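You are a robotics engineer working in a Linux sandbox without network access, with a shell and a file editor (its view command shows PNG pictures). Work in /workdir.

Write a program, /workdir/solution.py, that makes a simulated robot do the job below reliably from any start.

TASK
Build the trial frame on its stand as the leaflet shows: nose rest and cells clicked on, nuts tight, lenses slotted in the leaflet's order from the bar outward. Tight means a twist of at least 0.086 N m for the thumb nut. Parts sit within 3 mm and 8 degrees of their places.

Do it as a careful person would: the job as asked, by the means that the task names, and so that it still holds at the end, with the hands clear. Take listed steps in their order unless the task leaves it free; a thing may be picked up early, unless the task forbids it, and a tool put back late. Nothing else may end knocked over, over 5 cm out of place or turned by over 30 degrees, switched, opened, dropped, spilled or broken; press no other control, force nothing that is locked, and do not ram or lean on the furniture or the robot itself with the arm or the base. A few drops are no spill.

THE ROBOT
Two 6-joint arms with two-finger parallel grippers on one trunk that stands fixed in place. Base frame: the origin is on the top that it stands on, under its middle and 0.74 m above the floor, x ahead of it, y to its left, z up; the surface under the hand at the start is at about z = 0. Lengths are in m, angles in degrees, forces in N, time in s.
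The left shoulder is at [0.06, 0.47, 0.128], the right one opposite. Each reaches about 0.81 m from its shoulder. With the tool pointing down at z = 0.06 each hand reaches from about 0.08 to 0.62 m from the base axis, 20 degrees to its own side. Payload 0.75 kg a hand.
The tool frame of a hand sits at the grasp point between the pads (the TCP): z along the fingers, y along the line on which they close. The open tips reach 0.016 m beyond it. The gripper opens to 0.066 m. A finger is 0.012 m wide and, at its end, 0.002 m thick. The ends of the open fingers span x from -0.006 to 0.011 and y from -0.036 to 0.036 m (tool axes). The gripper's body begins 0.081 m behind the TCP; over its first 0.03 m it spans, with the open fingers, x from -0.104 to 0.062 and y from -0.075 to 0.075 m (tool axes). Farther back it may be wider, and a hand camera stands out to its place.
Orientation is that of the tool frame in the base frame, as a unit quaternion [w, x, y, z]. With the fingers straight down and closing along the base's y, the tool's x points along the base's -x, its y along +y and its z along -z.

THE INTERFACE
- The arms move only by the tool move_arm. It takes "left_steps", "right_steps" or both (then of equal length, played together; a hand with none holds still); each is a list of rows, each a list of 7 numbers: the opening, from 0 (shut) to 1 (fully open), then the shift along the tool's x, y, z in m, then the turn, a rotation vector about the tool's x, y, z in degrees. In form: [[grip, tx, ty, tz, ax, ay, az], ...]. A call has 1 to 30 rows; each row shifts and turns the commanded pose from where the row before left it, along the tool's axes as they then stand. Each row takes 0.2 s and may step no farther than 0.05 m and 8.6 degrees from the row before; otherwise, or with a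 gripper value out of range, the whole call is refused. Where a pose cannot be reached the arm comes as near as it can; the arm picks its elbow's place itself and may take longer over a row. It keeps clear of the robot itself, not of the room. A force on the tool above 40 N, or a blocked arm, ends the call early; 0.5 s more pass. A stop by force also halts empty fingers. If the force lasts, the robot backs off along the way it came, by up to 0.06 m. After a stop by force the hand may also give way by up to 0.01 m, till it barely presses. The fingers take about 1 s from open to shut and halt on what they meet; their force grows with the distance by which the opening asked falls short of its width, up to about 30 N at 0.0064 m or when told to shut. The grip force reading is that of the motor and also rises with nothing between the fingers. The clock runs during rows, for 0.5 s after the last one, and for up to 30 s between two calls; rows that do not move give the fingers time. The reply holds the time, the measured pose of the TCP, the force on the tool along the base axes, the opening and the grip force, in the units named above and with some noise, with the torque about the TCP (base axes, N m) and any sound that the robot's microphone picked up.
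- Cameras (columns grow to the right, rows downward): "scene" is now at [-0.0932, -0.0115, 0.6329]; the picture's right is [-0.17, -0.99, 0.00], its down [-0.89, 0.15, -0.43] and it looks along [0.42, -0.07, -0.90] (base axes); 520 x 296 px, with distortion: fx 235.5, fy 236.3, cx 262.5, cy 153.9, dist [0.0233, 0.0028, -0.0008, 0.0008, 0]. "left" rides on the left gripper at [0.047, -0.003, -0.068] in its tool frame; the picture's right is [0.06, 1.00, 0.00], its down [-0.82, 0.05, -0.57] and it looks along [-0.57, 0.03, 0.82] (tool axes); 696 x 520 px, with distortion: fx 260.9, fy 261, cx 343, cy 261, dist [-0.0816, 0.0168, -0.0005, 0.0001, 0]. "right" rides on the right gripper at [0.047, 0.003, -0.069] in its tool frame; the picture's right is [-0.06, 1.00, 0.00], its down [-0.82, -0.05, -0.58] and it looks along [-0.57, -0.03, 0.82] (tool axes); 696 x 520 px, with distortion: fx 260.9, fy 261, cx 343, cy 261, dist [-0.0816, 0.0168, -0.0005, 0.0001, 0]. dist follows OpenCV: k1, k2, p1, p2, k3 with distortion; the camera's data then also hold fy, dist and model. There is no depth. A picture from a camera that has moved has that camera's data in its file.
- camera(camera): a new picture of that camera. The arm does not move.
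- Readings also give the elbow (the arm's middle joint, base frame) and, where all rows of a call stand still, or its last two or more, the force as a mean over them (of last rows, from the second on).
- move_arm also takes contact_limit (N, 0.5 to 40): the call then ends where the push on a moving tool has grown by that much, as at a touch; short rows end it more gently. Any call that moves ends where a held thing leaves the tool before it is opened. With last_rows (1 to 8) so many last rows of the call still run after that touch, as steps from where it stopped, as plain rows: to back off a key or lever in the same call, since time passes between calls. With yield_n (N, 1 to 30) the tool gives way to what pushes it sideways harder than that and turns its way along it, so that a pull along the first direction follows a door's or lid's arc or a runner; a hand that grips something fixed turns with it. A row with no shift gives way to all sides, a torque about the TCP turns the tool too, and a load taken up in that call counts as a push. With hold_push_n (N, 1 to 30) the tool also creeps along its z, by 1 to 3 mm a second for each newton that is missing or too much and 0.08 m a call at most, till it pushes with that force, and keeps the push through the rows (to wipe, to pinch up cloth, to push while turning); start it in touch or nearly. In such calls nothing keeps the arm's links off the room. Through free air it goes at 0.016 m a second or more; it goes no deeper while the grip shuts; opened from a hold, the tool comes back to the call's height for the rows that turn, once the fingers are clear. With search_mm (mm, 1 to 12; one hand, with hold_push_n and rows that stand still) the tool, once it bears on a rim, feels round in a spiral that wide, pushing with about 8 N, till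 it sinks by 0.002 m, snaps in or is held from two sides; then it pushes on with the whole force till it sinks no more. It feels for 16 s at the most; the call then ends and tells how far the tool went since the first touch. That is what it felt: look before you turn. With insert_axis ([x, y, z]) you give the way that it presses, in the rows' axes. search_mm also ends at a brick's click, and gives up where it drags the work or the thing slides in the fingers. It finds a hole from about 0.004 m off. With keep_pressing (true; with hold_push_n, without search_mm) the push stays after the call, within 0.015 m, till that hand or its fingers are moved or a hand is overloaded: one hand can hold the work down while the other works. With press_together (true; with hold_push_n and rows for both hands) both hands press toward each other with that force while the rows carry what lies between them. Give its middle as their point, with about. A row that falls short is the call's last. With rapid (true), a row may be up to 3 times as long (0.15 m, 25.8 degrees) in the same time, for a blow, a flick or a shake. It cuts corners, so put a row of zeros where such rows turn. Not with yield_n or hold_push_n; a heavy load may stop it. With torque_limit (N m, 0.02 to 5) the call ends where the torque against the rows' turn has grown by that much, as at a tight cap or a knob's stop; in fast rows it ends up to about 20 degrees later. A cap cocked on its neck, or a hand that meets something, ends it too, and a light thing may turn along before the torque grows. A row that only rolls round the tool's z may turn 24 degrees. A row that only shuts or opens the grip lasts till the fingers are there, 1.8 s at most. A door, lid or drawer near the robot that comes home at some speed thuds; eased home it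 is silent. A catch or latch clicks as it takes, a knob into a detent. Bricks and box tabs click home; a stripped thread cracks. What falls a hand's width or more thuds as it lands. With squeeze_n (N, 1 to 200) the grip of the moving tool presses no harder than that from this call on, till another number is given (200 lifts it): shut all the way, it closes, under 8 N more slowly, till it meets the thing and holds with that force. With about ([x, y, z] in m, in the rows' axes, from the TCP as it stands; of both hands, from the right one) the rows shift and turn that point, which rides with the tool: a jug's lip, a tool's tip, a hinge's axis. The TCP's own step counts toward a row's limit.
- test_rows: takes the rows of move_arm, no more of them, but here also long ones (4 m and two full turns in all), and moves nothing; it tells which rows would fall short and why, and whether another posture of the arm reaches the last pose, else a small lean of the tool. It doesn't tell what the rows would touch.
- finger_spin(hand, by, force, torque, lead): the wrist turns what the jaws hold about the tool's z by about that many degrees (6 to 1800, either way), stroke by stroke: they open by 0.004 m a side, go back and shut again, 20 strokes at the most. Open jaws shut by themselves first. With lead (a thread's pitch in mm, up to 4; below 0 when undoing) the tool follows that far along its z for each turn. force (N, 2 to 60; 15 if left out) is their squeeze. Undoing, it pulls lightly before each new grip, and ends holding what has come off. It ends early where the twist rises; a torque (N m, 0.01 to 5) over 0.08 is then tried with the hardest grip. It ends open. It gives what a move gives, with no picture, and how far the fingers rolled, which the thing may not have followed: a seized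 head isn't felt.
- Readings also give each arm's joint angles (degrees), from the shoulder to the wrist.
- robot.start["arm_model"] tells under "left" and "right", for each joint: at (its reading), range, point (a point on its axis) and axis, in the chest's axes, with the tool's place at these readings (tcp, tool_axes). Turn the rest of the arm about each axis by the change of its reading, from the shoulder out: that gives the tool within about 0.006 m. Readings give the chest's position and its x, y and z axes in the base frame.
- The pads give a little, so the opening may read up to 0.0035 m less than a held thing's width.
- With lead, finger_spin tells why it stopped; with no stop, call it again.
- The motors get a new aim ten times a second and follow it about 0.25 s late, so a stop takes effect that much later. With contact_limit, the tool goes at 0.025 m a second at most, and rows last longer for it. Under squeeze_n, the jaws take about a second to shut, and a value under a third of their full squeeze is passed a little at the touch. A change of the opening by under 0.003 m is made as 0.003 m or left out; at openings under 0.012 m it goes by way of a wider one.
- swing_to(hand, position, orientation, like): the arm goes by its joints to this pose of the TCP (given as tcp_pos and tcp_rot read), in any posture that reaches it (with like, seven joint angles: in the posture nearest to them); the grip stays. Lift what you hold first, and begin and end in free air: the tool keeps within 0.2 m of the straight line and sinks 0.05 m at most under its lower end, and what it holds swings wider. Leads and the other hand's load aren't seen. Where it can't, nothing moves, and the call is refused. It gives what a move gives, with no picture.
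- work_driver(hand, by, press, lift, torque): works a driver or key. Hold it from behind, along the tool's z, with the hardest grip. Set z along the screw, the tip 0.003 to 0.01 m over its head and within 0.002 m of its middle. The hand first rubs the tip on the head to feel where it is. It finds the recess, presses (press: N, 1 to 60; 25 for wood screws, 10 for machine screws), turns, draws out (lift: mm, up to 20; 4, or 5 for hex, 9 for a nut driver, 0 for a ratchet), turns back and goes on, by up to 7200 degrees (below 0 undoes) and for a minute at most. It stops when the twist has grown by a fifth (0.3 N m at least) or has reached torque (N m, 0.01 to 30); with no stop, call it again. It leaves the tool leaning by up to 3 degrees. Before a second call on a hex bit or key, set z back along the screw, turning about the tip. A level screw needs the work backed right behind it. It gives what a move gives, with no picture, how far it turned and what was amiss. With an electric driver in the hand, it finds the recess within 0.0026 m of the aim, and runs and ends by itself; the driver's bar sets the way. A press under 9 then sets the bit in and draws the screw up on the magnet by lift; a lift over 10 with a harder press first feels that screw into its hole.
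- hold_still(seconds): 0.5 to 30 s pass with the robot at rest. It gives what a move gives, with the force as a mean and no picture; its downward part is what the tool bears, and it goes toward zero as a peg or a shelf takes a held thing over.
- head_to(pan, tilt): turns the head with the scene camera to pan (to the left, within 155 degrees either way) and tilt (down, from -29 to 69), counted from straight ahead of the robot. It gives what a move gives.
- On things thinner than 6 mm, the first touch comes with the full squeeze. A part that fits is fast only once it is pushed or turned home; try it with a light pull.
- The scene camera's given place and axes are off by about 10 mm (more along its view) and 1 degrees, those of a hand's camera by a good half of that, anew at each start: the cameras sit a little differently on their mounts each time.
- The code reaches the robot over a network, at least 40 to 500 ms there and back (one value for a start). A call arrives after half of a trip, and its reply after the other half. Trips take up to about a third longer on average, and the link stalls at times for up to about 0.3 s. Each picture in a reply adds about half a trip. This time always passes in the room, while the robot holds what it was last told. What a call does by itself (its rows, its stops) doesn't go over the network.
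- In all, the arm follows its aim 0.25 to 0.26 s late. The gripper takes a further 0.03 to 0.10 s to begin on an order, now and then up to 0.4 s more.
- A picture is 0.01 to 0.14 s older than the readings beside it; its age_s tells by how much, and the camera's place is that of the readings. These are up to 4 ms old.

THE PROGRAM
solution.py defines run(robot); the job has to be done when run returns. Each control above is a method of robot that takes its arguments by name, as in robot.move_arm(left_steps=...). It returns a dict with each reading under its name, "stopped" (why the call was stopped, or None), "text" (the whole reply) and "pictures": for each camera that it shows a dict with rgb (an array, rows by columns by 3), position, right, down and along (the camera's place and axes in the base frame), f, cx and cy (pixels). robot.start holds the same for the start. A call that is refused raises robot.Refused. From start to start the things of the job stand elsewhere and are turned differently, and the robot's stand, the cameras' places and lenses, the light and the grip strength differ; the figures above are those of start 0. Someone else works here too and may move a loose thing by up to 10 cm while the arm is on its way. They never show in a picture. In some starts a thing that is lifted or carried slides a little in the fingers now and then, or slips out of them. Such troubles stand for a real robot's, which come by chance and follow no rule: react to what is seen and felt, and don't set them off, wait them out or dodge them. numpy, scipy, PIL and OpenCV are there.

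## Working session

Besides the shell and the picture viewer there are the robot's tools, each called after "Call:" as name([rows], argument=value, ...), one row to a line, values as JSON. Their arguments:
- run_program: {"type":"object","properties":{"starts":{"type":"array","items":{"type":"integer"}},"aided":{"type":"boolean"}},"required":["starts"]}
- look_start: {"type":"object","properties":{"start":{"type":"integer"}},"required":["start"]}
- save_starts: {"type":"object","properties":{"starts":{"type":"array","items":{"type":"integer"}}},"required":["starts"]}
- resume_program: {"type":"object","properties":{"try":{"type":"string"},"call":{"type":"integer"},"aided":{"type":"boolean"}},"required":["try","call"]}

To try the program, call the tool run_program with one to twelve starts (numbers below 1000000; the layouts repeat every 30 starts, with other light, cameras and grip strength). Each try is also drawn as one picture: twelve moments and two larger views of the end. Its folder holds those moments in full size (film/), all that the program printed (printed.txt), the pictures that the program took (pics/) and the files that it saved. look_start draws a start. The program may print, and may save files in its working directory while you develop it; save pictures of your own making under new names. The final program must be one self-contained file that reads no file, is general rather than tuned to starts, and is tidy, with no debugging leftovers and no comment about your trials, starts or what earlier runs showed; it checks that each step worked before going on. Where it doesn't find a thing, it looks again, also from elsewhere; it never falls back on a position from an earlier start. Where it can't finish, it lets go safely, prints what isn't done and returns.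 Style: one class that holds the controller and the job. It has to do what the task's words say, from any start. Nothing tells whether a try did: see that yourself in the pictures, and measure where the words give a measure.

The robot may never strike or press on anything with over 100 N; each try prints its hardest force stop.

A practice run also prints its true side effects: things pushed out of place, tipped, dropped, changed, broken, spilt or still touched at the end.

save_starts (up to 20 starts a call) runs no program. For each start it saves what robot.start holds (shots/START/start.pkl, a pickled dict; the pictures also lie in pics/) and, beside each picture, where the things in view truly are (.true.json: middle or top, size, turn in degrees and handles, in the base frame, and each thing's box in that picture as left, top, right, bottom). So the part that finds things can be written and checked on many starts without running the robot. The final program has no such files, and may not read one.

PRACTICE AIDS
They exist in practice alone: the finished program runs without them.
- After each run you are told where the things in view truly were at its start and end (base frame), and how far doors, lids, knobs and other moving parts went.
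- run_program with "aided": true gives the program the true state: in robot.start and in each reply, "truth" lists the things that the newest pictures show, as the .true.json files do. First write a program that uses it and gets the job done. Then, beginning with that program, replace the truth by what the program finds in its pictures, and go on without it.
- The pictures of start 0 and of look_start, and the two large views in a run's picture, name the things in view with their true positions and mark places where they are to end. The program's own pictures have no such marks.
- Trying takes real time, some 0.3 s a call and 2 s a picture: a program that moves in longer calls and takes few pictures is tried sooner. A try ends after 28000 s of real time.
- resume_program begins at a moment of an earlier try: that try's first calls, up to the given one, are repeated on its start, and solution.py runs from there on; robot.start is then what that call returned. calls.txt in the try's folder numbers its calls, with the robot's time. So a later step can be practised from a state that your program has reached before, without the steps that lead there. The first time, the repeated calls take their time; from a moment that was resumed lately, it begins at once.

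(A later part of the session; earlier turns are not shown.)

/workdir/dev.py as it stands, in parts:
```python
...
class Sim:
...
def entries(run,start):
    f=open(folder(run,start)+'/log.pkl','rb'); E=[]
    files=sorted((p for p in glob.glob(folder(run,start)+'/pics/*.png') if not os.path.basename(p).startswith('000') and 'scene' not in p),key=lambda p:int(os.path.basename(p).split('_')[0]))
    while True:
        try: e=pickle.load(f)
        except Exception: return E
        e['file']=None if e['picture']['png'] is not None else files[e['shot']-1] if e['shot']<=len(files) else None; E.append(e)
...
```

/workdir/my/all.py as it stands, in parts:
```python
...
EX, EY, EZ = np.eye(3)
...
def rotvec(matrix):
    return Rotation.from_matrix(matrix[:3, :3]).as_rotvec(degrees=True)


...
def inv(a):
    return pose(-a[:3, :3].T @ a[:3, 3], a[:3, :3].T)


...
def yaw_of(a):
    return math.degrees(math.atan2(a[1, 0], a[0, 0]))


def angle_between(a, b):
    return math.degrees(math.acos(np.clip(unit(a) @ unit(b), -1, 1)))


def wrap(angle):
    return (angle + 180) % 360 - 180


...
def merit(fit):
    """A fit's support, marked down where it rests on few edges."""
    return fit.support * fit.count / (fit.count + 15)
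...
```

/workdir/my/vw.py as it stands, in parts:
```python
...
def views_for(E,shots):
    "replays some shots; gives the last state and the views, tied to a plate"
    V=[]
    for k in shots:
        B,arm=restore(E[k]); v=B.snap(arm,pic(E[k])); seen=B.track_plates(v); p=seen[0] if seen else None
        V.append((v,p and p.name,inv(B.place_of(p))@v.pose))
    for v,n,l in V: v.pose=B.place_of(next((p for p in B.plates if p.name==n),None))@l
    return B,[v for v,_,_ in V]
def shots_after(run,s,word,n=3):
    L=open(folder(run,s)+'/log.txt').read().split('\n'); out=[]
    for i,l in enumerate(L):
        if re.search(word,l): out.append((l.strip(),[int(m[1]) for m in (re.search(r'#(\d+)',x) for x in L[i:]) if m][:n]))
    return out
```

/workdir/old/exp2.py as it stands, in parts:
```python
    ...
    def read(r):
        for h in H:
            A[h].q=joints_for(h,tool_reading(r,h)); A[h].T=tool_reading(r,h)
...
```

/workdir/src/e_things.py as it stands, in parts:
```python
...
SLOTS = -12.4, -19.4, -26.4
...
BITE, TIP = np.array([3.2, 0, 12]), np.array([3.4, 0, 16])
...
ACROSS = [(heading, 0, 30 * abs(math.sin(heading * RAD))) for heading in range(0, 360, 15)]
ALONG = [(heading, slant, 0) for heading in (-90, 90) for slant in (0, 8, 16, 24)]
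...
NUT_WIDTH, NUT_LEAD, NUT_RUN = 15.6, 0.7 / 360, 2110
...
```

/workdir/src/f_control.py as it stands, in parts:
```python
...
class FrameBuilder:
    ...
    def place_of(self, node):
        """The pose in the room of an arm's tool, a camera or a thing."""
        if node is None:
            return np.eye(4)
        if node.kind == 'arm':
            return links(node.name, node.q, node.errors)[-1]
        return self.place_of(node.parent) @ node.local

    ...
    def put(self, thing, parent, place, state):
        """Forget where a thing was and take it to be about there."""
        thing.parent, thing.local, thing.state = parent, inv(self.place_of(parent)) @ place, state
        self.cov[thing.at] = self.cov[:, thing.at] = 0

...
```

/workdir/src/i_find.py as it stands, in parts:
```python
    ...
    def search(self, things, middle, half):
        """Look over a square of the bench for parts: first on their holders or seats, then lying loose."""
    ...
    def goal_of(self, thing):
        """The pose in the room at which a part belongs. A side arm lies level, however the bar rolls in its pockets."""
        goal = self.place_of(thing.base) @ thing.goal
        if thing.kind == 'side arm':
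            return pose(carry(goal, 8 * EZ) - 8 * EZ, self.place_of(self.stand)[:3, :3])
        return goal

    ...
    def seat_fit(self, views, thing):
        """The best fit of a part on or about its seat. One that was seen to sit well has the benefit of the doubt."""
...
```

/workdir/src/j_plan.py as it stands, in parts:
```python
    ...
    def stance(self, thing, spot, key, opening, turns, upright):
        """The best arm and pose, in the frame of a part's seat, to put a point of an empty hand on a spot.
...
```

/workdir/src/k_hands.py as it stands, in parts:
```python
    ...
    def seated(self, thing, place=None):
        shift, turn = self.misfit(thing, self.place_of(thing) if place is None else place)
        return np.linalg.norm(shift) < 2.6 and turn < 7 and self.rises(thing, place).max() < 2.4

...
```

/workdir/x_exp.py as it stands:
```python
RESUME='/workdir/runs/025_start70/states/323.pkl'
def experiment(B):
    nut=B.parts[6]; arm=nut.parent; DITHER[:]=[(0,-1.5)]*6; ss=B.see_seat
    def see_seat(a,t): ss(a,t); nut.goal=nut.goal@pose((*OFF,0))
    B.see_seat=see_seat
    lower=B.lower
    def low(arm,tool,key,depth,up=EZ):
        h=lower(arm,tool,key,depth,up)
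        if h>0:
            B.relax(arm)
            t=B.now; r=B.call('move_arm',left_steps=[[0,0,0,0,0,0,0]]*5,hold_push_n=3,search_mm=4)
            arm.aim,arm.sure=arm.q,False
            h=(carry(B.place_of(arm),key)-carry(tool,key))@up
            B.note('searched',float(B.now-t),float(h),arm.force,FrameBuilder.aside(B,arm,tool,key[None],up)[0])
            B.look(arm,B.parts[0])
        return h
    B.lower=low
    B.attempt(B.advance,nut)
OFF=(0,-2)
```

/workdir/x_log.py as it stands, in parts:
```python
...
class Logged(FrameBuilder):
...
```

```bash
cd /workdir && cat src/h_travel.py src/j_plan.py; cat x_log.py; cat dev.py
```

```text
    # -- Getting about ---------------------------------------------------------------------------

    def extent(self, arm):
        """Points that span a hand and its load, in the tool's frame."""
        back = inv(self.place_of(arm))
        return np.vstack([hand_hull(max(arm.opening, 66 * arm.grip))]
                         + [carry(back @ self.place_of(thing), thing.shape.hull) for thing in self.riders(arm)])

    def balls(self, arm, q):
        balls = arm_balls(arm.name, q, arm.errors)
        if arm.load:
            hull = arm.load.shape.hull
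            points = carry(links(arm.name, q, arm.errors)[-1] @ arm.load.local, hull[::1 + len(hull) // 12])
            balls = np.vstack([balls, np.c_[points, np.full(len(points), 10)]])
        return balls

    def room_gap(self, balls):
        """How far balls are from the leaflet and the head's mast."""
        local = carry(inv(self.leaflet @ turn_y(LEAFLET_LEAN)), balls[:, :3])
        nearest = np.clip(local, (0, -LEAFLET_HALF, 0), (150, LEAFLET_HALF, LEAFLET_HEIGHT))
        return min((np.linalg.norm(local - nearest, axis=1) - balls[:, 3]).min(), ball_gap(balls, MAST_BALLS))

    def hand_gap(self, arm, q, opening):
        """The same for an arm in a posture; where it is close, the hand's true shape counts."""
        balls = arm_balls(arm.name, q, arm.errors)
        free = self.room_gap(balls)
        if -25 < free < 15:
            cloud = carry(links(arm.name, q, arm.errors)[-1], hand_cloud(opening))
            balls = np.vstack([balls[:-len(HAND_BALLS)], np.c_[cloud, np.full(len(cloud), 8)]])
            free = max(free, min(15, self.room_gap(balls)))
        return free

    def rise(self, arm, q):
        """The joint path on which a hand goes straight up from q till it is above all that is on the bench."""
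        tool = links(arm.name, q, arm.errors)[-1]
        need = CEILING - carry(tool, self.extent(arm))[:, 2].min()
        heights = np.linspace(0, need, 2 + int(need / 10))[1:] if need > 0 else []
        return [q] + [self.posture(arm, lifted(tool, z)) for z in heights]

    def crossing(self, arm, start, end, tuck, swing):
        """A joint path that stays above the bench; on the way the arm is tucked in and swung out by some degrees."""
        path, extent = [], self.extent(arm)
        for share in np.linspace(0, 1, 2 + int((np.abs(end - start).max() + 2 * max(tuck, swing)) / 3)):
            along = ramp(share, 0.2, 0.8) if swing else share
            away = ramp(min(share, 1 - share), 0, 0.2) if swing else math.sin(math.pi * share)
            q = np.clip(start + along * (end - start) + away * np.array([-swing, -tuck, 0.7 * tuck, 0, 0, 0]), LOWEST, HIGHEST)
            while carry(links(arm.name, q, arm.errors)[-1], extent)[:, 2].min() < CEILING - 5 and q[1] > LOWEST[1]:
                q[1] -= 0.5
            path.append(q)
        return path

    def route(self, arm, q):
        """A path to q that is clear of the room and the other arm, or None."""
        up, down = self.rise(arm, arm.q), self.rise(arm, q)[::-1]
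        other = self.balls(self.other(arm), self.other(arm).q)

        def gaps(path):
            return np.array([(self.room_gap(b), ball_gap(b, other)) for b in (self.balls(arm, p) for p in path)])

        least = np.minimum((20, 25), gaps([up[-1], down[0]]).min(0) - 3)
        if gaps(down)[:, 1].min() < 15:
            return None
        for tuck, swing in (0, 0), (12, 0), (25, 0), (45, 0), (0, 15), (15, 15), (30, 30), (30, 60):
            across = self.crossing(arm, up[-1], down[0], tuck, swing)
            if np.all(gaps(across) > least):
                return up + across + down
        return None

    def check(self, arm, stopped):
        if stopped:
            raise Setback(f'the {arm.name} arm was stopped: {stopped}')

    def follow(self, arm, path, pace=32.0):
        self.check(arm, self.move(arm, path, pace))

    def get_free(self, arm):
        """If an arm's commanded pose is in doubt, take it up into free air and set that anew."""
        if not arm.sure:
            arm.aim = arm.q if arm.aim is None else arm.aim
            path = self.rise(arm, arm.q)
            if len(path) > 1:
                self.move(arm, path, 20, learn=False)
            with contextlib.suppress(Setback):
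                self.anchor(arm)

    def travel(self, arm, q, beside=False):
        """Take an arm to a posture over the top of things; the other arm makes way if it has to."""
        self.get_free(arm)
        other, path = self.other(arm), self.route(arm, q)
        crowded = path is None or ball_gap(self.balls(arm, q), self.balls(other, other.q)) < 90
        if crowded and not beside and np.abs(other.q - PARKED)[:5].max() > 5:
            self.park(other)
            path = self.route(arm, q)
        if path is None:
            raise Setback(f'the {arm.name} arm has no clear way')
        self.follow(arm, path)

    def park(self, arm):
        parked = np.r_[PARKED[:5], np.clip(arm.q[5], -90, 90)]
        self.get_free(arm)
        self.follow(arm, self.route(arm, parked) or self.rise(arm, arm.q) + [parked])

    def viewpoint(self, arm, target, distance, tilts=(0, 12, 24, 36), headings=range(-180, 180, 30), near=None):
        """The handiest posture from which an arm's camera sees a point, with a cost; None if there is none."""
        found, near = [], arm.q if near is None else near
        for tilt, heading in itertools.product(tilts, headings):
            axes = rot((0, 0, heading)) @ rot((0, 9 - tilt, 0)) @ DOWN
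            tool, sight = pose(target - axes @ (distance * SIGHT + arm.mount[:3, 3]), axes), axes @ SIGHT
            too_low = max(0, CEILING - 15 - carry(tool, self.extent(arm))[:, 2].min())
            q = joints_for(arm.name, pose(too_low * sight / sight[2]) @ tool, arm.errors)
            if slack(q) > 3:
                found.append((3 * abs(tilt - tilts[0]) + 0.3 * np.abs(q - near).sum(), tilt, heading, q))
        for cost, _, _, q in sorted(found):
            if self.room_gap(self.balls(arm, q)) > 20:
                return cost, q
        return None

    # -- Planning how to hold a part -------------------------------------------------------------

    def obstacles(self, thing, middle):
        """Points on the other things near a spot."""
        aloft = [rider for arm in self.arms for rider in self.riders(arm)]
        points = np.vstack([carry(self.place_of(other), other.shape.cloud) for other in self.things
                            if other is not thing and other.state != 'unseen' and other not in aloft])
        return points[np.linalg.norm(points - middle, axis=1) < 260]

    def headroom(self, tool, opening):
        """How far a hand stays above the bench and the plates; the palm is given 6 mm more room."""
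        hull = carry(tool, hand_hull(opening))
        floor = np.zeros(len(hull))
        for plate in self.plates:
            over = np.abs(carry(inv(self.place_of(plate)), hull)[:, :2]) < PLATES[plate.name][1]
            floor[over.all(1)] = PLATE_TOP
        return (hull[:, 2] - floor - 6 * (np.arange(len(hull)) < len(PALM.hull))).min()

    def clearance(self, points, tool, narrow, wide):
        """How far a hand stays from some points and from what is under it while it opens from narrow to wide."""
        return min(self.headroom(tool, wide) + 1.2, hand_clearance(carry(inv(tool), points), narrow, wide))

    def posture_cost(self, arm, tools, opening):
        """What it costs to have the tool at some poses, nearness to the joints' limits and to the room counted."""
        postures = [joints_for(arm.name, tool, arm.errors) for tool in tools]
        leeway = min(map(slack, postures))
        if leeway < 0 or np.abs(postures[-1] - postures[0]).max() > 70:
            return math.inf
        free = self.hand_gap(arm, postures[0], opening)
        return math.inf if free < 0 else max(0, 12 - leeway) ** 2 / 5 + max(0, 25 - free) ** 2 / 12

    def way_down(self, arm, tool, width, points, rooms, height):
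        """The cost of bringing a hand straight down to a pose and how wide to open it there; None if it cannot."""
        lean = angle_between(tool[:3, 2], -EZ)
        cost = math.inf if lean > 66 else self.posture_cost(arm, [tool, lifted(tool, height)], width + rooms[-1])
        ways = []
        for room in rooms if cost < math.inf else ():
            wide, clear = min(66, width + room), math.inf
            for z in (0, 7, 16, 30, 50):
                clear = min(clear, self.clearance(points, lifted(tool, z), width, wide))
                if clear < 0.2:
                    break
            else:
                tight = 5 * max(0, 4 - clear) + 50 * max(0, 1.4 - clear) + (rooms[0] - room) / 2
                ways.append((cost + lean ** 2 / 100 + tight, wide))
            if clear > 2.5:
                break
        return min(ways, default=None)

    def ways_to_pick(self, thing):
        """For each hold (arm, grasp) with which a part can be picked up: its cost and that step."""
        place, ways = self.place_of(thing), {}
        points, own = self.obstacles(thing, place[:3, 3]), carry(place, thing.shape.cloud)
        for arm, grasp, turn in itertools.product(self.arms, grasps_of(thing.model, thing.kind), turns_of(thing.kind)):
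            tool = place @ turn @ grasp.tool
            way = abs(tool[2, 1]) < 0.72 and self.way_down(arm, tool, grasp.width, points, (24, 14, 8), 12)
            if way and all(hand_clearance(carry(inv(lifted(tool, z)), own), way[1], way[1]) > 1 for z in (5, 12, 22)):
                cost = way[0] + grasp.cost + 40 * abs(tool[2, 1]) + 40 * thing.failed.count((arm, grasp))
                if cost < ways.get((arm, grasp), (math.inf,))[0]:
                    ways[arm, grasp] = cost, functools.partial(self.pick, arm, thing, grasp, turn, way[1])
        return ways

    def way_to_fit(self, thing, points, hold):
        """The cost of fitting a part with a hold, and that step; None if it cannot be."""
        (arm, grasp), seat, ways = hold, SEATS[thing.kind], []
        for turn, drop in itertools.product(turns_of(thing.kind), range(seat.drop + 1)):
            tool = self.goal_of(thing) @ lifted(turn, drop) @ grasp.tool
            way = self.way_down(arm, tool, grasp.width, points, (14, 6), seat.entry - drop + 12)
            if way:
                ways.append((way[0] + 8 * drop, functools.partial(self.insert, arm, thing, lifted(turn, drop), way[1])))
        return min(ways, key=lambda way: way[0], default=None)

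    def stance(self, thing, spot, key, opening, turns, upright):
        """The best arm and pose, in the frame of a part's seat, to put a point of an empty hand on a spot.

        The hand points down, but for one of the turns (heading, slant, cost) and the lean that its reach calls for.
        """
        seat = self.goal_of(thing) @ pose(self.height_of(thing) * EZ)
        at = carry(seat, spot)
        points, ways = self.obstacles(thing, at), []
        for arm, lean, (heading, slant, cost) in itertools.product(self.arms, (0, 2, 4, 7, 10, 15, 22), turns):
            axes = rot(yaw_of(seat) * EZ) @ rot(slant * EX) @ rot(heading * EZ) @ DOWN
            tool = leaning(arm.name, pose(at, axes) @ pose(-key), at, lean)
            way = self.way_down(arm, tool, max(0, opening - 10), points, (min(10, opening),), 8)
            if way:
                cost += way[0] + upright * lean + np.abs(joints_for(arm.name, tool, arm.errors) - arm.q).sum() / 30
                ways.append((cost, len(ways), arm, inv(seat) @ tool))
        if not ways:
            raise Setback(f'no hand gets at the {thing.name}')
        return min(ways)[2:]

    def meeting(self, thing, giver, taker):
        """A pose of a part in free air at which two holds can have it at once, with its cost; None if there is none."""
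        left, right = (dict((giver, taker))[arm].tool[:3, 2] for arm in self.arms)
        across = unit(right - left)
        ahead = unit(np.cross(across, 0.01 * giver[1].tool[:3, 0] - left - right))
        axes = np.c_[ahead, across, np.cross(ahead, across)]
        found = []
        for roll, pitch, yaw in itertools.product((0, -20, 20, -40, 40), (0, -30, 30, -60, 60), (0, -30, 30)):
            place = pose(MEETING, rot((0, 0, yaw)) @ rot((roll, 0, 0)) @ rot((0, pitch, 0)) @ axes.T) @ pose(-thing.shape.middle)
            cost = (abs(roll) + abs(pitch) + abs(yaw)) / 10
            for arm, grasp in giver, taker:
                tools = [place @ grasp.tool @ pose((0, 0, -back)) for back in (0, STAND_OFF)]
                low = carry(tools[0], hand_hull(66))[:, 2].min() < CEILING
                cost += math.inf if low or cost == math.inf else self.posture_cost(arm, tools, 66)
            found.append((cost, len(found), place))
            if cost < 5:
                break
        cost, _, place = min(found)
        return None if cost == math.inf else (cost, place)

    def bare_spots(self, thing):
        """Spots of the bench with nothing near, the roomiest first."""
        points = self.obstacles(thing, np.array([230, 0, 0]))[::9, :2]
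        spots = level_grid(np.arange(150, 420, 15.0), np.arange(-150, 151, 15.0), 0).reshape(-1, 3)
        room = np.linalg.norm(spots[:, None, :2] - points, axis=2).min(1)
        for plate in self.plates:
            room[np.all(np.abs(carry(inv(self.place_of(plate)), spots)[:, :2]) < PLATES[plate.name][1], 1)] = 0
        room[np.hypot(spots[:, 0] - 230, spots[:, 1]) > 200] = 0
        best = np.argsort(np.abs(spots[:, 1]) / 8 + np.abs(spots[:, 0] - 220) / 8 - np.minimum(room, thing.shape.radius + 60))
        return [spots[k] for k in best if room[k] >= min(room.max(), thing.shape.radius + 15)][:40:8]

    def ways_to_pass(self, thing):
        """A function that gives the cost of going from one hold of a part to another, and that step."""
        spots = [(spot, self.obstacles(thing, spot)) for spot in self.bare_spots(thing)]

        @functools.cache
        def on_bench(arm, grasp, rest, spot, yaw):
            place = turn_z(yaw, spots[spot][0]) @ rests_for(thing.model, thing.kind, grasp)[rest]
            way = self.way_down(arm, place @ grasp.tool, grasp.width, spots[spot][1], (14,), 12)
            return way[0] if way else math.inf, place

        def way_to_pass(giver, taker):
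            apart = 0 if giver[0] is taker[0] else hands_apart(giver[1], taker[1])
            found = apart > 1.5 and self.meeting(thing, giver, taker)
            ways = []
            if found:
                cost = PASSING + found[0] + 1.5 * (8 - apart) ** 2 + 40 * thing.failed.count(taker)
                ways.append((cost, functools.partial(self.hand_over, thing, taker[1], found[1])))
            rests = set.intersection(*(set(rests_for(thing.model, thing.kind, grasp)) for _, grasp in (giver, taker)))
            for where in itertools.product(rests, range(len(spots)), range(0, 360, 30)):
                cost, place = on_bench(*giver, *where)
                if cost < math.inf and (cost := cost + on_bench(*taker, *where)[0]) < math.inf:
                    ways.append((PASSING + 15 + cost, functools.partial(self.lay_down, giver[0], thing, place)))
                    if cost < 60:
                        break
            return min(ways, key=lambda way: way[0], default=None)

        return way_to_pass

    def plan(self, thing):
        """The first step of the cheapest way to get a part to its place, from hold to hold; None if there is none."""
        points = self.obstacles(thing, self.goal_of(thing)[:3, 3])
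        if thing.state == 'held':
            hold = thing.parent, Node(tool=inv(thing.local), width=thing.width, cost=0)
            way = self.way_to_fit(thing, points, hold)
            if way:
                return way[1]
            starts = {hold: (0, None)}
        else:
            starts = self.ways_to_pick(thing)
        holds = list(itertools.product(self.arms, grasps_of(thing.model, thing.kind)))
        ends = {hold: way[0] for hold in holds if (way := self.way_to_fit(thing, points, hold))}
        way_to_pass, queue, reached, order = self.ways_to_pass(thing), [], set(), itertools.count()
        detour = 1.5 * PASSING + min(ends.values(), default=math.inf)

        def enqueue(cost, hold, step, giver=None):
            """With a giver, the cost of passing from that hold is still to be added."""
            guess = cost + PASSING * bool(giver) + min(ends.get(hold, math.inf), detour)
            heapq.heappush(queue, (guess, next(order), cost, hold, step, giver))

        for hold, (cost, step) in starts.items():
            enqueue(cost, hold, step)
        while queue and ends:
            _, _, cost, hold, step, giver = heapq.heappop(queue)
            if hold in reached:
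                continue
            if giver:
                if way := way_to_pass(giver, hold):
                    enqueue(cost + way[0], hold, step or way[1])
            elif ends.get(hold, math.inf) <= detour:
                return step
            else:
                reached.add(hold)
                for taker in holds:
                    enqueue(cost + taker[1].cost, taker, step, hold)
        return None


import pickle,os,io,time,traceback,re
np.set_printoptions(precision=1,suppress=True,linewidth=190)
class _P(pickle.Pickler):
    def persistent_id(s,o):
        for k,v in SHAPES.items():
            if o is v: return k
        if isinstance(o,SimpleNamespace) and (hasattr(o,'slope_x') or hasattr(o,'planes')): return 'none'
    def reducer_override(s,o):
        return (SimpleNamespace,(),o.__dict__) if isinstance(o,Node) else NotImplemented
class _U(pickle.Unpickler):
    def persistent_load(s,k): return SHAPES.get(k)
    def find_class(s,m,n): return Node if n in('Node','SimpleNamespace') else super().find_class(m,n)
_SKIP=('robot','logf','shot','now','truth','txt','ncall','depth')
def _dump(B):
    f=io.BytesIO(); _P(f).dump({k:v for k,v in B.__dict__.items() if k not in _SKIP and not callable(v)}); return f.getvalue()
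def _s(x):
    if isinstance(x,Node): return x.name if hasattr(x,'name') else f'grasp{carry(x.tool,BITE)}z{x.tool[:3,2]}y{x.tool[:3,1]}'
    if isinstance(x,np.ndarray): return str(twist(x) if x.shape==(4,4) else x)
    if isinstance(x,float): return f'{x:.2f}'
    if isinstance(x,(list,tuple)): return '['+','.join(map(_s,x))+']'
    return '' if callable(x) or isinstance(x,SimpleNamespace) else str(x)
class Logged(FrameBuilder):
    def __init__(s,robot,state=None):
        s.logf=open('log.pkl','wb'); s.txt=open('log.txt','w'); s.shot=s.now=s.ncall=s.depth=0; s.truth=robot.start.get('truth')
        if state is None: super().__init__(robot)
        else: s.trouble=''; s.__dict__.update(_U(io.BytesIO(state)).load()); s.robot=robot; [t.__dict__.setdefault(k,0) for t in s.things for k in 'run pushes reviews impasses fitted askew'.split()]; s.take_readings(robot.start)
    def note(s,*a): s.txt.write(f'{s.now:6.0f} c{s.ncall} '+' '*s.depth+' '.join(map(_s,a))+'\n'); s.txt.flush()
    def take_readings(s,reply):
        s.now=reply['time']; return super().take_readings(reply)
    def call(s,control,**kw):
        s.ncall+=1; r=super().call(control,**kw)
        extra=[l for l in r.get('text','').split('\n') if l.strip() and not re.match(r'(time|left_|right_|chest|head pan|stops so far|(left|right) joints allow)',l)]
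        if extra or r['stopped']: s.note('  >',control,r['stopped'],' | '.join(extra)[:500])
        return r
    def snap(s,arm,picture=None):
        given=picture is not None
        if not given:
            s.ncall+=1; r=s.robot.camera(camera=arm.name); picture=r['pictures'][arm.name]; s.truth=r.get('truth')
        p={k:v for k,v in picture.items() if k!='rgb'}
        p['png']=cv2.imencode('.png',np.uint8(picture['rgb']))[1] if given else None
        s.shot+=not given
        cov=s.cov; s.cov=np.float32(cov); state=_dump(s); s.cov=cov
        pickle.dump(dict(state=state,picture=p,arm=arm.name,truth=s.truth,time=s.now,shot=s.shot,where=[f.name for f in traceback.extract_stack()[-9:-1] if f.name not in('w','look')]),s.logf); s.logf.flush()
        s.merits=[]
        return super().snap(arm,picture)
    def fit(s,view,thing,*a,**k):
        f=super().fit(view,thing,*a,**k); s.merits.append((thing,f)); return f
    def look(s,arm,*things):
        was={t:inv(s.place_of(arm))@s.place_of(t) for t in s.things if t.state!='unseen'}
        v=super().look(arm,*things); out=[]
        for t in dict.fromkeys(t for t,f in s.merits):
            F=[f for u,f in s.merits if u is t]; d=''
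            if t in was and t in v.seen: g=gap(inv(s.place_of(arm))@s.place_of(t)@pose(t.shape.middle),was[t]@pose(t.shape.middle)); d=f' d{np.linalg.norm(g[:3]):.1f}/{np.linalg.norm(g[3:]):.1f}'
            out.append(('' if t in v.seen else '!')+t.name+' '+','.join(f'{merit(f)*100:.0f}' for f in F[:2])+(f'+{len(F)-2}' if len(F)>2 else '')+f' n{F[0].count}'+d)
        s.merits=[]; s.note(f'#{s.shot}',arm.name[0].upper(),'; '.join(out)); return v
    def aside(s,*a):
        r=super().aside(*a); s.note('aside',np.linalg.norm(r,axis=1)); return r
    def plan(s,thing):
        t=time.process_time()
        r=super().plan(thing); s.note('PLAN',thing.name,f'{time.process_time()-t:.1f}s'); return r
    def best_fit(s,views,thing,places,spread):
        f=super().best_fit(views,thing,places,spread)
        if f and (len(places)>1 or merit(f)>0.3): s.note('best',thing.name,len(places),float(merit(f)),carry(f.place,thing.shape.middle),'up',f.place[2,:3])
        return f
    def take_hold(s,arm,*a):
        try: super().take_hold(arm,*a)
        finally: s.note('opening',float(arm.opening))
    def advance(s,thing):
        os.makedirs('states',exist_ok=True); open(f'states/{s.ncall}.pkl','wb').write(_dump(s))
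        if s.now>LIMIT: raise TimeoutError
        try: super().advance(thing)
        except Setback as e:
            if SKIP and ('no way' in str(e) or thing.steps>=SKIP) and thing.kind!='bar':
                s.note('SKIPPED',thing.name,e); s.recover()
                for a in s.arms:
                    if a.load: s.set_aside(a)
                for t in s.parts:
                    if t is thing or t.base is thing or (thing.kind=='side arm' and t.name==thing.name.replace('side arm','nut')): t.done=t.examined=True
            else: raise
def _wrap(name):
    def w(s,*a,**k):
        s.note(name.upper(),*a); s.depth+=1
        try: return getattr(FrameBuilder,name)(s,*a,**k)
        finally: s.depth-=1
    setattr(Logged,name,w)
for _n in 'pick insert hand_over lay_down examine find search recover park lose tighten run_down straighten make_way reseat push_home check_frame survey set_aside review_load'.split():
    if hasattr(FrameBuilder,_n): _wrap(_n)
LIMIT,SKIP=1e9,0
def run(robot):
    state=open(RESUME,'rb').read() if 'RESUME' in globals() else None
    B=Logged(robot,state)
    try:
        if 'experiment' in globals(): experiment(B)
        elif state is None: B.build()
        else: B.get_bearings=lambda:0; B.build()
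    except Exception: B.note(traceback.format_exc()[-600:])
    B.note('END')
import glob,pickle,time,sys
exec(compile(''.join(open(f).read() for f in sorted(glob.glob('/workdir/src/[a-z]_*.py'))),'/workdir/my/all.py','exec'))
open('/workdir/my/all.py','w').write(''.join(open(f).read() for f in sorted(glob.glob('/workdir/src/[a-z]_*.py'))))
from lib import sheet,load
np.set_printoptions(precision=2,suppress=True,linewidth=190)
def tile(ims,out='my/a.png',width=1800):
    rows=[[]]
    for im in ims:
        if rows[-1] and sum(i.shape[1]+4 for i in rows[-1])+im.shape[1]>width: rows.append([])
        rows[-1].append(im)
    R=[]
    for r in rows:
        h=max(i.shape[0] for i in r); x=np.hstack([cv2.copyMakeBorder(i,0,h-i.shape[0]+4,0,4,0) for i in r]); R.append(x)
    w=max(r.shape[1] for r in R); cv2.imwrite(out,np.vstack([cv2.copyMakeBorder(r,0,0,0,w-r.shape[1],0) for r in R]))
MOUNT={'left':pose((47.05,-2.82,-68.7),(-28.083,-26.428,83.64)),'right':pose((47.05,2.82,-68.7),(-26.85,-28.553,90.216))}
def start_truth(s):
    import json; T={}
    for f in glob.glob(f'/workdir/shots/{s}/pics/*.true.json'):
        for t in json.load(open(f))['things']: T[t['name'],tuple(t['centre'])]=t
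    return list(T.values())
class Fake:
    class Refused(Exception): pass
    def __init__(s,start): s.start=start
def fake(s): return Fake(pickle.load(open(f'/workdir/shots/{s}/start.pkl','rb')))
def draw(rgb,view,items,scale=2,crop=None,flip=True,text=''):
    "items: (shape, place in room[, others]) or fit lines"
    im=cv2.resize(np.uint8(rgb)[:,:,::-1],None,fx=scale,fy=scale,interpolation=cv2.INTER_CUBIC); P=[]
    for it in items:
        o=outline(view,it[0],inv(view.pose)@it[1],it[2] if len(it)>2 else (),2.5); P.append(o.pixel)
        if not len(o.pixel): continue
        off,w=find_edges(view,o,3); g=borne_out(off,w,np.zeros(len(off)),1.0)
        for p,gg in zip(o.pixel,g): cv2.circle(im,tuple(np.round(((p+0.5)*scale-0.5)*4).astype(int)),3,(0,255,0) if gg>0.3 else (0,0,255),-1,cv2.LINE_AA,2)
    if crop is not None and len(np.vstack(P)):
        P=np.vstack(P if crop>0 else P[-1:]); lo=np.maximum(0,(P.min(0)-abs(crop))*scale).astype(int); hi=((P.max(0)+abs(crop))*scale).astype(int); im=im[lo[1]:hi[1],lo[0]:hi[0]]
    im=np.ascontiguousarray(im[::-1,::-1] if flip else im)
    if text: cv2.putText(im,text,(3,14),0,0.5,(255,0,255),1,cv2.LINE_AA)
    return im
STARTS=list(range(30))+[46,76,106,136,166,196,226,256]
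class Sim:
    "kinematic stand-in for the robot: rows are followed exactly"
    class Refused(Exception): pass
    def __init__(s,n):
        s.start=fake(n).start; s.T={h:tool_reading(s.start,h) for h in SIDE}; s.op={h:66. for h in SIDE}; s.t=0; s.q={h:joints_for(h,s.T[h]) for h in SIDE}
        s.m={h:inv(s.T[h])@camera_reading(s.start['pictures'][h]) for h in SIDE}
    def reply(s):
        r={'stopped':None,'time':s.t,'text':''}
        for h,T in s.T.items():
            q=s.q[h]; T=links(h,q)[-1]; x,y,z,w=Rotation.from_matrix(T[:3,:3]).as_quat()
            r.update({h+'_tcp_pos':T[:3,3]/1000,h+'_tcp_rot':[w,x,y,z],h+'_joint angles':np.insert(q,2,0),h+'_opening':s.op[h]/1000,h+'_ft_force':[0,0,0],h+'_torque':[0,0,0],h+'_grip_force':0})
        return r
    def play(s,h):
        a=joints_for(h,s.T[h]); s.q[h]=np.clip(s.q[h],a-drag(a,1),a-drag(a,-1))
    def swing_to(s,hand,position,orientation,like):
        s.T[hand]=tool_reading({hand+'_tcp_pos':position,hand+'_tcp_rot':orientation},hand); s.play(hand); return s.reply()
    def move_arm(s,**kw):
        for h in SIDE:
            for r in kw.get(h+'_steps',[]): s.T[h]=s.T[h]@pose(np.array(r[1:4])*1000,r[4:]); s.op[h]=66*r[0]; s.t+=0.2; s.play(h)
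        return s.reply()
    def camera(s,camera):
        C=tool_reading(s.reply(),camera)@s.m[camera]; p=dict(s.start['pictures'][camera]); p.update(position=C[:3,3]/1000,right=C[:3,0],down=C[:3,1],along=C[:3,2]); return {'pictures':{camera:p}}
import io,os,json
class _U(pickle.Unpickler):
    def persistent_load(s,k): return SHAPES.get(k)
    def find_class(s,m,n): return Node if n in('Node','SimpleNamespace') else super().find_class(m,n)
def folder(run,start): return f'/workdir/runs/{run:03d}_start{start}'
def entries(run,start):
    f=open(folder(run,start)+'/log.pkl','rb'); E=[]
    files=sorted((p for p in glob.glob(folder(run,start)+'/pics/*.png') if not os.path.basename(p).startswith('000') and 'scene' not in p),key=lambda p:int(os.path.basename(p).split('_')[0]))
    while True:
        try: e=pickle.load(f)
        except Exception: return E
        e['file']=None if e['picture']['png'] is not None else files[e['shot']-1] if e['shot']<=len(files) else None; E.append(e)
def pic(e):
    p=dict(e['picture']); p['rgb']=cv2.imdecode(p['png'],1) if p['png'] is not None else cv2.imread(e['file'])[:,:,::-1]; return p
def restore(e):
    B=FrameBuilder.__new__(FrameBuilder); B.__dict__=_U(io.BytesIO(e['state'])).load(); B.cov=np.float64(B.cov); B.robot=None
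    for a in B.arms: a.state='free'
    return B,B.arms[e['arm']=='right']
```

```bash
cd /workdir && echo 'LIMIT,SKIP=2400,14' > x_exp.py && python - <<'E'
import re
s=open('dev.py').read()
s=s.replace("""    for a in B.arms: a.state='free'
""","""    for a in B.arms: a.state='free'
    for t in B.things:
        t.__dict__.setdefault('fitted',t.state=='placed'); t.__dict__.setdefault('askew',t.kind=='lens')
""")
open('dev.py','w').write(s)
E
./build.sh x_log.py x_exp.py; cat my/d4.py; cat my/q31.py; cat my/q23.py; cat my/q3.py
```

```text
2598 solution.py
# dry run of the handling code on the kinematic stand-in, with looks faked
exec(open('dev.py').read()); exec(open('x_log.py').read()); os.chdir('my')
s=int(sys.argv[1]); S=Sim(s); B=Logged(S,open(f'scene{s}.pkl','rb').read()); B.heard=''; B.touched=False
for t in B.things: t.done=False; t.steps=t.misses=0; t.examined=True
for a in B.arms: a.examined=True
def look(arm,*things): return SimpleNamespace(seen=B.things,arm=arm)
B.look=look; th0=B.take_hold
def take_hold(arm,thing,grasp):
    S.op[arm.name]=grasp.width; sg=B.set_grip; B.set_grip=lambda *a:None; arm.grip=grasp.width/66; arm.opening=grasp.width; th0(arm,thing,grasp); B.set_grip=sg
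B.take_hold=take_hold
ph=B.push_home
def push_home(t):
    try: ph(t)
    except Setback: pass
    t.done=t.examined=True; B.expect_seated(t,0)
B.push_home=push_home
tg=B.tighten
def tighten(t):
    try: tg(t)
    except Setback as e: B.note(e)
    t.done=t.examined=True
B.tighten=tighten
SKIP=8; B.get_bearings=B.check_frame=lambda:0; B.build()
# "bar is not as it was": the estimate against the truth
exec(open('dev.py').read()); import re
for run in map(int,sys.argv[1:]):
  for f in sorted(glob.glob(f'runs/0{run}_*/log.txt')):
    s=int(re.search(r'start(\d+)',f)[1]); L=open(f).read().split('\n'); shots=[]
    for i,l in enumerate(L):
        if 'bar is not as it was' in l:
            k=max(j for j in range(i) if re.search(r' #\d+ ',L[j])); step=[m for m in L[:i] if re.search(r'c\d+ [A-Z_]{4,} ',m)][-1].split()[2:6]
            shots.append((int(re.search(r'#(\d+)',L[k])[1]),re.search(r'!?bar [^;]*',L[k])[0],step))
    if not shots: continue
    E={e['shot']:e for e in entries(run,s) if e['shot'] in [k for k,_,_ in shots]}
    for k,txt,step in shots:
        e=E[k]; B,arm=restore(e); v=B.snap(arm,pic(e)); bar=B.parts[0]; B.track_plates(v); B.track(v,bar)
        sh,tu=B.misfit(bar,B.place_of(bar)); T={t['name']:t for t in e['truth']}; tr=''
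        if 'bridge bar' in T and 'trial frame stand' in T:
            S=T['trial frame stand']; S=turn_z(S['yaw'],np.array(S['centre'])*(1000,1000,0)); t=T['bridge bar']; tr=f"true {(carry(inv(S),np.array(t['centre'])*1000)-(0,-30,76)).round()} t{t['tilt']}"
        print(run,s,f'#{k}',' '.join(step),txt,sh.round(1),rotvec(inv(B.goal_of(bar))@B.place_of(bar)).round(1),B.rises(bar).round(1),tr)
from vw import *
for s in sys.argv[2:]:
    run,s=int(sys.argv[1]),int(s); E={e['shot']:e for e in entries(run,s)}
    for l,sh in shots_after(run,s,'CHECK_FRAME'):
        B,V=views_for(E,sh); o=[]; t=time.time()
        for p in B.parts:
            home=B.fit_in(V,p,B.goal_of(p),SEATS[p.kind].play); d=p.done; p.done=False; best=B.seat_fit(V,p); p.done=d; f=B.seat_fit(V,p)
            o.append(f"{p.name.replace('left ','L').replace('right ','R')[:5]} {merit(home)*100:.0f}/{merit(best)*100:.0f}{'' if B.seated(p,home.place) else ' H!'}{'' if B.seated(p,f.place) else ' NO'+str(B.misfit(p,f.place))}")
        print(s,f'{time.time()-t:.0f}s','; '.join(o))
# q3.py run:start:call:part - why no picks
exec(open('dev.py').read()); exec(open('x_log.py').read()); os.chdir('my')
from collections import Counter
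for a in sys.argv[1:]:
    run,s,c,k=map(int,a.split(':')); B=Logged(Sim(s%30),open(f'{folder(run,s)}/states/{c}.pkl','rb').read()); th=B.parts[k]
    P=B.place_of(th); print(a,th.name,th.state,'low',carry(P,th.shape.hull)[:,2].min().round(1),'mid',carry(P,th.shape.middle),'leaflet',B.leaflet[:3,3],yaw_of(B.leaflet))
    pts=B.obstacles(th,P[:3,3]); own=carry(P,th.shape.cloud); C=Counter()
    for arm,g,turn in itertools.product(B.arms,grasps_of(th.model,th.kind),turns_of(th.kind)):
        T=P@turn@g.tool; key=arm.name[0]+str(carry(g.tool,BITE).round().astype(int).tolist()).replace(' ','')+'xyz'[np.abs(g.tool[:3,1]).argmax()]
        if abs(T[2,1])>=0.5 or angle_between(T[:3,2],-EZ)>66: continue
        q=joints_for(arm.name,T,arm.errors)
        if slack(q)<0: continue
        elif B.posture_cost(arm,[T,lifted(T,12)],g.width+8)==math.inf: r='room'
        elif B.headroom(T,g.width+8)+1.2<0.2: r='floor'
        elif not (w:=B.way_down(arm,T,g.width,pts,(24,14,8),12)): r='things'
        elif not all(hand_clearance(carry(inv(lifted(T,z)),own),w[1],w[1])>1 for z in (5,12,22)): r='own'
        else: r='ok'
        C[key,r]+=1
    print(' '.join(f'{k}:{r}{n}' for (k,r),n in sorted(C.items()))); t=time.time(); st=B.plan(th); print(st and (st.func.__name__,*map(_s,st.args)),time.time()-t)
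```

```bash
cd /workdir && ls my/scene*.pkl; (timeout 550 python my/d4.py 5; tail -60 my/log.txt | cut -c1-160 | grep -v "lower\|aside") & (timeout 550 python my/q31.py 25 2>&1 | cut -c1-220); wait
```

```text
my/scene0.pkl
my/scene1.pkl
my/scene10.pkl
my/scene11.pkl
my/scene12.pkl
my/scene13.pkl
my/scene14.pkl
my/scene16.pkl
my/scene19.pkl
my/scene2.pkl
my/scene20.pkl
my/scene21.pkl
my/scene24.pkl
my/scene3.pkl
my/scene4.pkl
my/scene5.pkl
my/scene6.pkl
my/scene7.pkl
my/scene8.pkl
my/scene9.pkl
25 60 #103 INSERT left right nut !bar 12,21 n278 [-1.6  0.7 -1.2] [-0.8  2.5  0.4] [ 1.1 -3.6] true [ 1.  2. 26.] t2
25 70 #106 RUN_DOWN right nut bar 46,46 n238 d0.2/0.2 [-0.9 -0.3  1.5] [ 0.6  1.1 -0.3] [2.6 0.4] true [-0. -1.  0.] t0
25 72 #97 RUN_DOWN left nut bar 59,60 n214 d0.6/0.9 [ 1.8 -4.7  6. ] [ 1.4 -4.2 -4.1] [ 2. 10.] true [ 2. -4.  4.] t3
25 72 #358 TIGHTEN left nut bar 59,58 n220 d0.6/0.7 [ 2.2 -0.7  5.1] [ 0.4 -3.5 -0.6] [1.7 8.5] true [ 2. -0.  3.] t3
25 73 #192 INSERT left green lens bar 50,60 n159 d3.1/1.4 [-0.6  0.3  0.5] [-0.6  0.1  0.1] [0.5 0.4] true [-1.  0.  0.] t0
25 74 #161 INSERT right green lens bar 54,64 n179 d2.2/3.5 [0.4 0.1 0.2] [-1.3 -0.1 -0.1] [0.1 0.2] true [-0. -0.  0.] t0
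25 78 #66 PUSH_HOME right cell bar 46,54 n191 d1.8/1.4 [-0.7 -0.1  3.2] [ 2.3  0.7 -0.8] [3.9 2.5] true [-1. -1.  0.] t7
25 78 #165 INSERT right blue lens bar 52,62 n144 d3.1/4.4 [-0.7  0.1  0. ] [-0.8  0.   0.1] [ 0. -0.] true [-1. -0.  0.] t0
25 83 #101 INSERT left left nut bar 43,42 n287 d0.7/0.4 [ 0.8 -0.3  1.6] [ 1.6 -0.9 -0.1] [0.8 2.4] true [ 1. -1.  0.] t0
   515 c485 PICK right black lens grasp[ 0.  0. 38.]z[ 0.  0. -1.]y[ 0. -1.  0.] [0. 0. 0. 0. 0. 0.] 26.70
   522 c494  opening 2.70
   523 c495 PLAN black lens 0.1s
   523 c495 INSERT right black lens [0. 0. 8. 0. 0. 0.] 16.70
   533 c508  sits True [ 0. -0.  0.] 0.00 [0.]
   533 c508 PLAN yellow lens 8.6s
   533 c508 PICK right yellow lens grasp[ 0.  0. 38.]z[-0.3  0.  -1. ]y[0. 1. 0.] [0. 0. 0. 0. 0. 0.] 26.70
   540 c517  opening 2.70
   541 c518 PLAN yellow lens 0.1s
   541 c518 INSERT right yellow lens [ 0.  0. 10.  0.  0.  0.] 16.70
   555 c531  sits True [ 0. -0.  0.] 0.00 [0.]
   555 c531 PLAN blue lens 7.4s
   555 c531 PICK right blue lens grasp[ 0.  0. 38.]z[ 0.  0. -1.]y[0. 1. 0.] [0. 0. 0. 0. 0. 0.] 26.70
   567 c541  opening 2.70
   568 c542 PLAN blue lens 0.1s
   568 c542 INSERT right blue lens [0. 0. 8. 0. 0. 0.] 16.70
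   583 c556  sits True [ 0. -0.  0.] 0.00 [0.]
   583 c556 PLAN green lens 8.4s
   583 c556 PICK right green lens grasp[ 0.  0. 38.]z[-0.3  0.  -1. ]y[0. 1. 0.] [0. 0. 0. 0. 0. 0.] 26.70
   594 c566  opening 2.70
   595 c567 PLAN green lens 0.1s
   595 c567 INSERT right green lens [ 0.  0. 10.  0.  0.  0.] 16.70
   610 c581  sits True [ 0. -0.  0.] 0.00 [0.]
   610 c581 PLAN white lens 7.1s
   610 c581 PICK right white lens grasp[ 0.  0. 38.]z[ 0.  0. -1.]y[0. 1. 0.] [0. 0. 0. 0. 0. 0.] 26.70
   622 c591  opening 2.70
   623 c592 PLAN white lens 0.1s
   623 c592 INSERT right white lens [0. 0. 8. 0. 0. 0.] 16.70
   638 c606  sits True [ 0. -0.  0.] 0.00 [0.]
   638 c606 PARK left
   638 c607 PARK right
```

```bash
cd /workdir && grep -n "SETBACK\|SKIPPED\|Trace\|RUN_DOWN\|TIGHTEN\|twists" my/log.txt | cut -c1-160; cat > my/q33.py <<'E'
# stances for straighten / nuts / reseat on the finished frames of all layouts
exec(open('dev.py').read()); exec(open('x_log.py').read()); os.chdir('my')
seen=set()
for f in sorted(glob.glob('/workdir/runs/02[0-5]_start*/states'),reverse=True):
    s=int(re.search(r'start(\d+)',f)[1])
    if s%30 in seen: continue
    st=sorted(glob.glob(f+'/*.pkl'),key=lambda p:int(os.path.basename(p)[:-4]))
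    if not st: continue
    seen.add(s%30)
    B=Logged(Sim(s%30),open(st[0],'rb').read()); out=[]
    def tr(name,*a):
        try:
            arm,loc=B.stance(*a); T=B.goal_of(a[0])@loc
            out.append(f"{name}:{arm.name[0]}{angle_between(T[:3,2],-EZ):.0f}/{wrap(yaw_of(T)-yaw_of(B.place_of(B.stand)))%180:.0f}")
        except Setback: out.append(name+':NONE')
    P=B.parts
    B.put(P[0],B.stand,B.goal_of(P[0]),'placed')
    for p in P[1:8]: B.put(p,p.base,B.goal_of(p),'placed'); p.run=0
    for x in (-52,52): tr('bar',P[0],(x,0,-4),BITE,32,[(0,0,0),(180,0,0)],1)
    for n in P[6:8]: tr('nut',n,(-0.5*np.sign(n.goal[0,3]),0,5.5),np.array([1.7,0,16]),NUT_WIDTH+10,ACROSS,4)
    for p in P[8:]: B.put(p,p.base,B.goal_of(p),'placed')
    for c in P[2:4]:
        for sl in ((0,1),(1,2)): tr('str',c,(0,np.mean([SLOTS[k] for k in sl]),-3.7),TIP,54,ALONG,1)
    print(s%30,B.place_of(B.stand)[:2,3].round(),round(yaw_of(B.place_of(B.stand))),' '.join(out),flush=True)
E
timeout 570 python my/q33.py
```

```text
7:    82 c32 SETBACK the right hand does not come into line
148:   276 c276 RUN_DOWN left nut
152:   316 c304 RUN_DOWN left nut
156:   352 c331 TIGHTEN left nut
189:   405 c394 RUN_DOWN right nut
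193:   444 c422 RUN_DOWN right nut
197:   481 c449 TIGHTEN right nut
23 [272. -11.] 4 bar:r0/0 bar:r2/180 nut:r0/0 nut:r0/0 str:r16/90 str:r0/90 str:r16/90 str:r0/90
18 [303.  73.] -92 bar:l0/0 bar:r0/0 nut:l0/0 nut:r0/0 str:l16/90 str:l8/90 str:r16/90 str:r8/90
15 [299.   1.] 3 bar:r0/0 bar:r2/180 nut:r0/0 nut:r0/0 str:r16/90 str:r0/90 str:r16/90 str:r0/90
14 [307.  19.] -86 bar:l0/0 bar:r0/0 nut:l0/0 nut:r0/0 str:r16/90 str:l8/90 str:l16/90 str:l8/90
13 [301.  35.] 172 bar:l2/0 bar:l0/0 nut:l0/0 nut:l0/0 str:l16/90 str:l0/90 str:l16/90 str:l0/90
12 [322.  12.] -10 bar:l0/0 bar:r2/180 nut:l0/0 nut:r0/0 str:r16/90 str:l0/90 str:r16/90 str:r0/90
11 [331.  14.] -90 bar:l0/0 bar:r0/0 nut:l0/0 nut:r0/0 str:r16/90 str:l8/90 str:r16/90 str:r8/90
10 [263. -28.] 85 bar:r0/0 bar:l0/0 nut:r0/0 nut:l0/0 str:r16/90 str:r0/90 str:l8/90 str:l0/90
8 [244.  26.] 174 bar:l2/0 bar:l0/0 nut:l0/0 nut:l0/0 str:l16/90 str:l0/90 str:l16/90 str:l0/90
7 [313.  15.] -88 bar:l0/0 bar:r0/0 nut:l0/0 nut:r0/0 str:r16/90 str:l8/90 str:r16/90 str:r8/90
5 [253.  23.] -172 bar:l2/0 bar:r0/0 nut:l0/0 nut:r0/0 str:l16/90 str:l8/90 str:l16/90 str:l8/90
0 [292.  11.] 15 bar:r0/0 bar:r2/180 nut:r0/0 nut:r0/0 str:r16/90 str:r0/90 str:r16/90 str:r0/90
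24 [318.  26.] -29 bar:l0/0 bar:r0/0 nut:l0/0 nut:r0/0 str:l16/90 str:r8/90 str:r16/90 str:r8/90
22 [311.   5.] -90 bar:l0/0 bar:r0/0 nut:l0/0 nut:r0/0 str:l16/90 str:l8/90 str:r16/90 str:r8/90
21 [285. -38.] -93 bar:l0/0 bar:r0/0 nut:l0/0 nut:r0/0 str:l16/90 str:l8/90 str:l16/90 str:l8/90
20 [332.   5.] -92 bar:l0/0 bar:r0/0 nut:l0/0 nut:r0/0 str:l16/90 str:l8/90 str:l16/90 str:l8/90
19 [333.  28.] 5 bar:r0/0 bar:r4/180 nut:r0/0 nut:l4/0 str:r16/90 str:r0/90 str:r16/90 str:r0/90
17 [233.  32.] -104 bar:l0/0 bar:r0/0 nut:l0/0 nut:r0/0 str:r16/90 str:r8/90 str:r16/90 str:l8/90
9 [225. -31.] -174 bar:l2/0 bar:l0/0 nut:l0/0 nut:l0/0 str:l16/90 str:l8/90 str:r16/90 str:r0/90
6 [237. -75.] 156 bar:r0/0 bar:l0/180 nut:r0/180 nut:l0/180 str:l16/90 str:l0/90 str:r16/90 str:l0/90
4 [238.  22.] -158 bar:l0/0 bar:r0/0 nut:l0/0 nut:r0/0 str:l16/90 str:l8/90 str:r8/90 str:l8/90
3 [346.  20.] 74 bar:r0/0 bar:l0/0 nut:r0/0 nut:l0/0 str:r8/90 str:r0/90 str:l10/89 str:l0/90
2 [352.  20.] 78 bar:r0/0 bar:l0/0 nut:r0/0 nut:l0/0 str:r8/90 str:r0/90 str:l10/89 str:l0/90
1 [240. -29.] -12 bar:l0/0 bar:r0/0 nut:l0/0 nut:r0/0 str:r16/90 str:l0/90 str:r16/90 str:r8/90
26 [308. -10.] -2 bar:r0/0 bar:r2/180 nut:r0/0 nut:r0/0 str:r16/90 str:r0/90 str:r16/90 str:r0/90
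29 [259. -24.] 174 bar:l2/0 bar:l0/0 nut:l0/0 nut:l0/0 str:l16/90 str:l0/90 str:r8/90 str:r0/90
28 [330.  16.] -168 bar:l2/0 bar:l0/0 nut:l0/0 nut:l0/0 str:l16/90 str:l0/90 str:l16/90 str:l8/90
27 [345.  11.] -176 bar:l2/0 bar:l0/0 nut:l0/180 nut:l0/180 str:l16/90 str:l0/90 str:l16/90 str:l0/90
25 [278. -71.] -21 bar:r0/0 bar:r0/0 nut:l0/0 nut:r0/0 str:r16/90 str:r8/90 str:r16/90 str:r8/90
```

```bash
cd /workdir && cat my/vw.py; cat > my/q34.py <<'E'
from vw import *
for s in sys.argv[2:]:
    run,s=int(sys.argv[1]),int(s); E={e['shot']:e for e in entries(run,s)}
    for l,sh in shots_after(run,s,'CHECK_FRAME'):
        B,V=views_for(E,sh); o=[]; t=time.time()
        T={t['name']:t for k in sh for t in E[k]['truth']}
        for p in B.parts[8:]:
            f=B.seat_fit(V,p); tt=[t for n,t in T.items() if p.name.split()[0] in n and 'lens' in n]
            o.append(f"{p.name[:5]} {merit(f)*100:.0f} roll {rotvec(inv(B.goal_of(p))@f.place)[1]:.0f} true {tt[0]['tilt'] if tt else '?'}{'' if B.seated(p,f.place) else ' NO'}")
        print(s,f'{time.time()-t:.0f}s','; '.join(o),flush=True)
E
(PYTHONPATH=my timeout 560 python my/q34.py 25 67 78 75 65 &  PYTHONPATH=my timeout 560 python my/q34.py 25 68 70 71 73 74; wait) 2>&1 | cut -c1-250
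```

```text
import sys; sys.path.insert(0,'/workdir')
from dev import *
import re
FrameBuilder.note=lambda s,*a:None
def views_for(E,shots):
    "replays some shots; gives the last state and the views, tied to a plate"
    V=[]
    for k in shots:
        B,arm=restore(E[k]); v=B.snap(arm,pic(E[k])); seen=B.track_plates(v); p=seen[0] if seen else None
        V.append((v,p and p.name,inv(B.place_of(p))@v.pose))
    for v,n,l in V: v.pose=B.place_of(next((p for p in B.plates if p.name==n),None))@l
    return B,[v for v,_,_ in V]
def shots_after(run,s,word,n=3):
    L=open(folder(run,s)+'/log.txt').read().split('\n'); out=[]
    for i,l in enumerate(L):
        if re.search(word,l): out.append((l.strip(),[int(m[1]) for m in (re.search(r'#(\d+)',x) for x in L[i:]) if m][:n]))
    return out
Traceback (most recent call last):
  File "/workdir/my/q34.py", line 1, in <module>
    from vw import *
  File "/workdir/my/vw.py", line 2, in <module>
    from dev import *
  File "/workdir/dev.py", line 2, in <module>
    exec(compile(''.join(open(f).read() for f in sorted(glob.glob('/workdir/src/[a-z]_*.py'))),'/workdir/my/all.py','exec'))
    ~~~~^^^^^^^^^^^^^^^^^^^^^^^^^^^^^^^^^^^^^^^^^^^^^^^^^^^^^^^^^^^^^^^^^^^^^^^^^^^^^^^^^^^^^^^^^^^^^^^^^^^^^^^^^^^^^^^^^^^^
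  File "/workdir/my/all.py", line 8, in <module>
    import cv2
ModuleNotFoundError: No module named 'cv2'
Traceback (most recent call last):
  File "/workdir/my/q34.py", line 1, in <module>
    from vw import *
  File "/workdir/my/vw.py", line 2, in <module>
    from dev import *
  File "/workdir/dev.py", line 2, in <module>
    exec(compile(''.join(open(f).read() for f in sorted(glob.glob('/workdir/src/[a-z]_*.py'))),'/workdir/my/all.py','exec'))
    ~~~~^^^^^^^^^^^^^^^^^^^^^^^^^^^^^^^^^^^^^^^^^^^^^^^^^^^^^^^^^^^^^^^^^^^^^^^^^^^^^^^^^^^^^^^^^^^^^^^^^^^^^^^^^^^^^^^^^^^^
  File "/workdir/my/all.py", line 8, in <module>
    import cv2
ModuleNotFoundError: No module named 'cv2'
```

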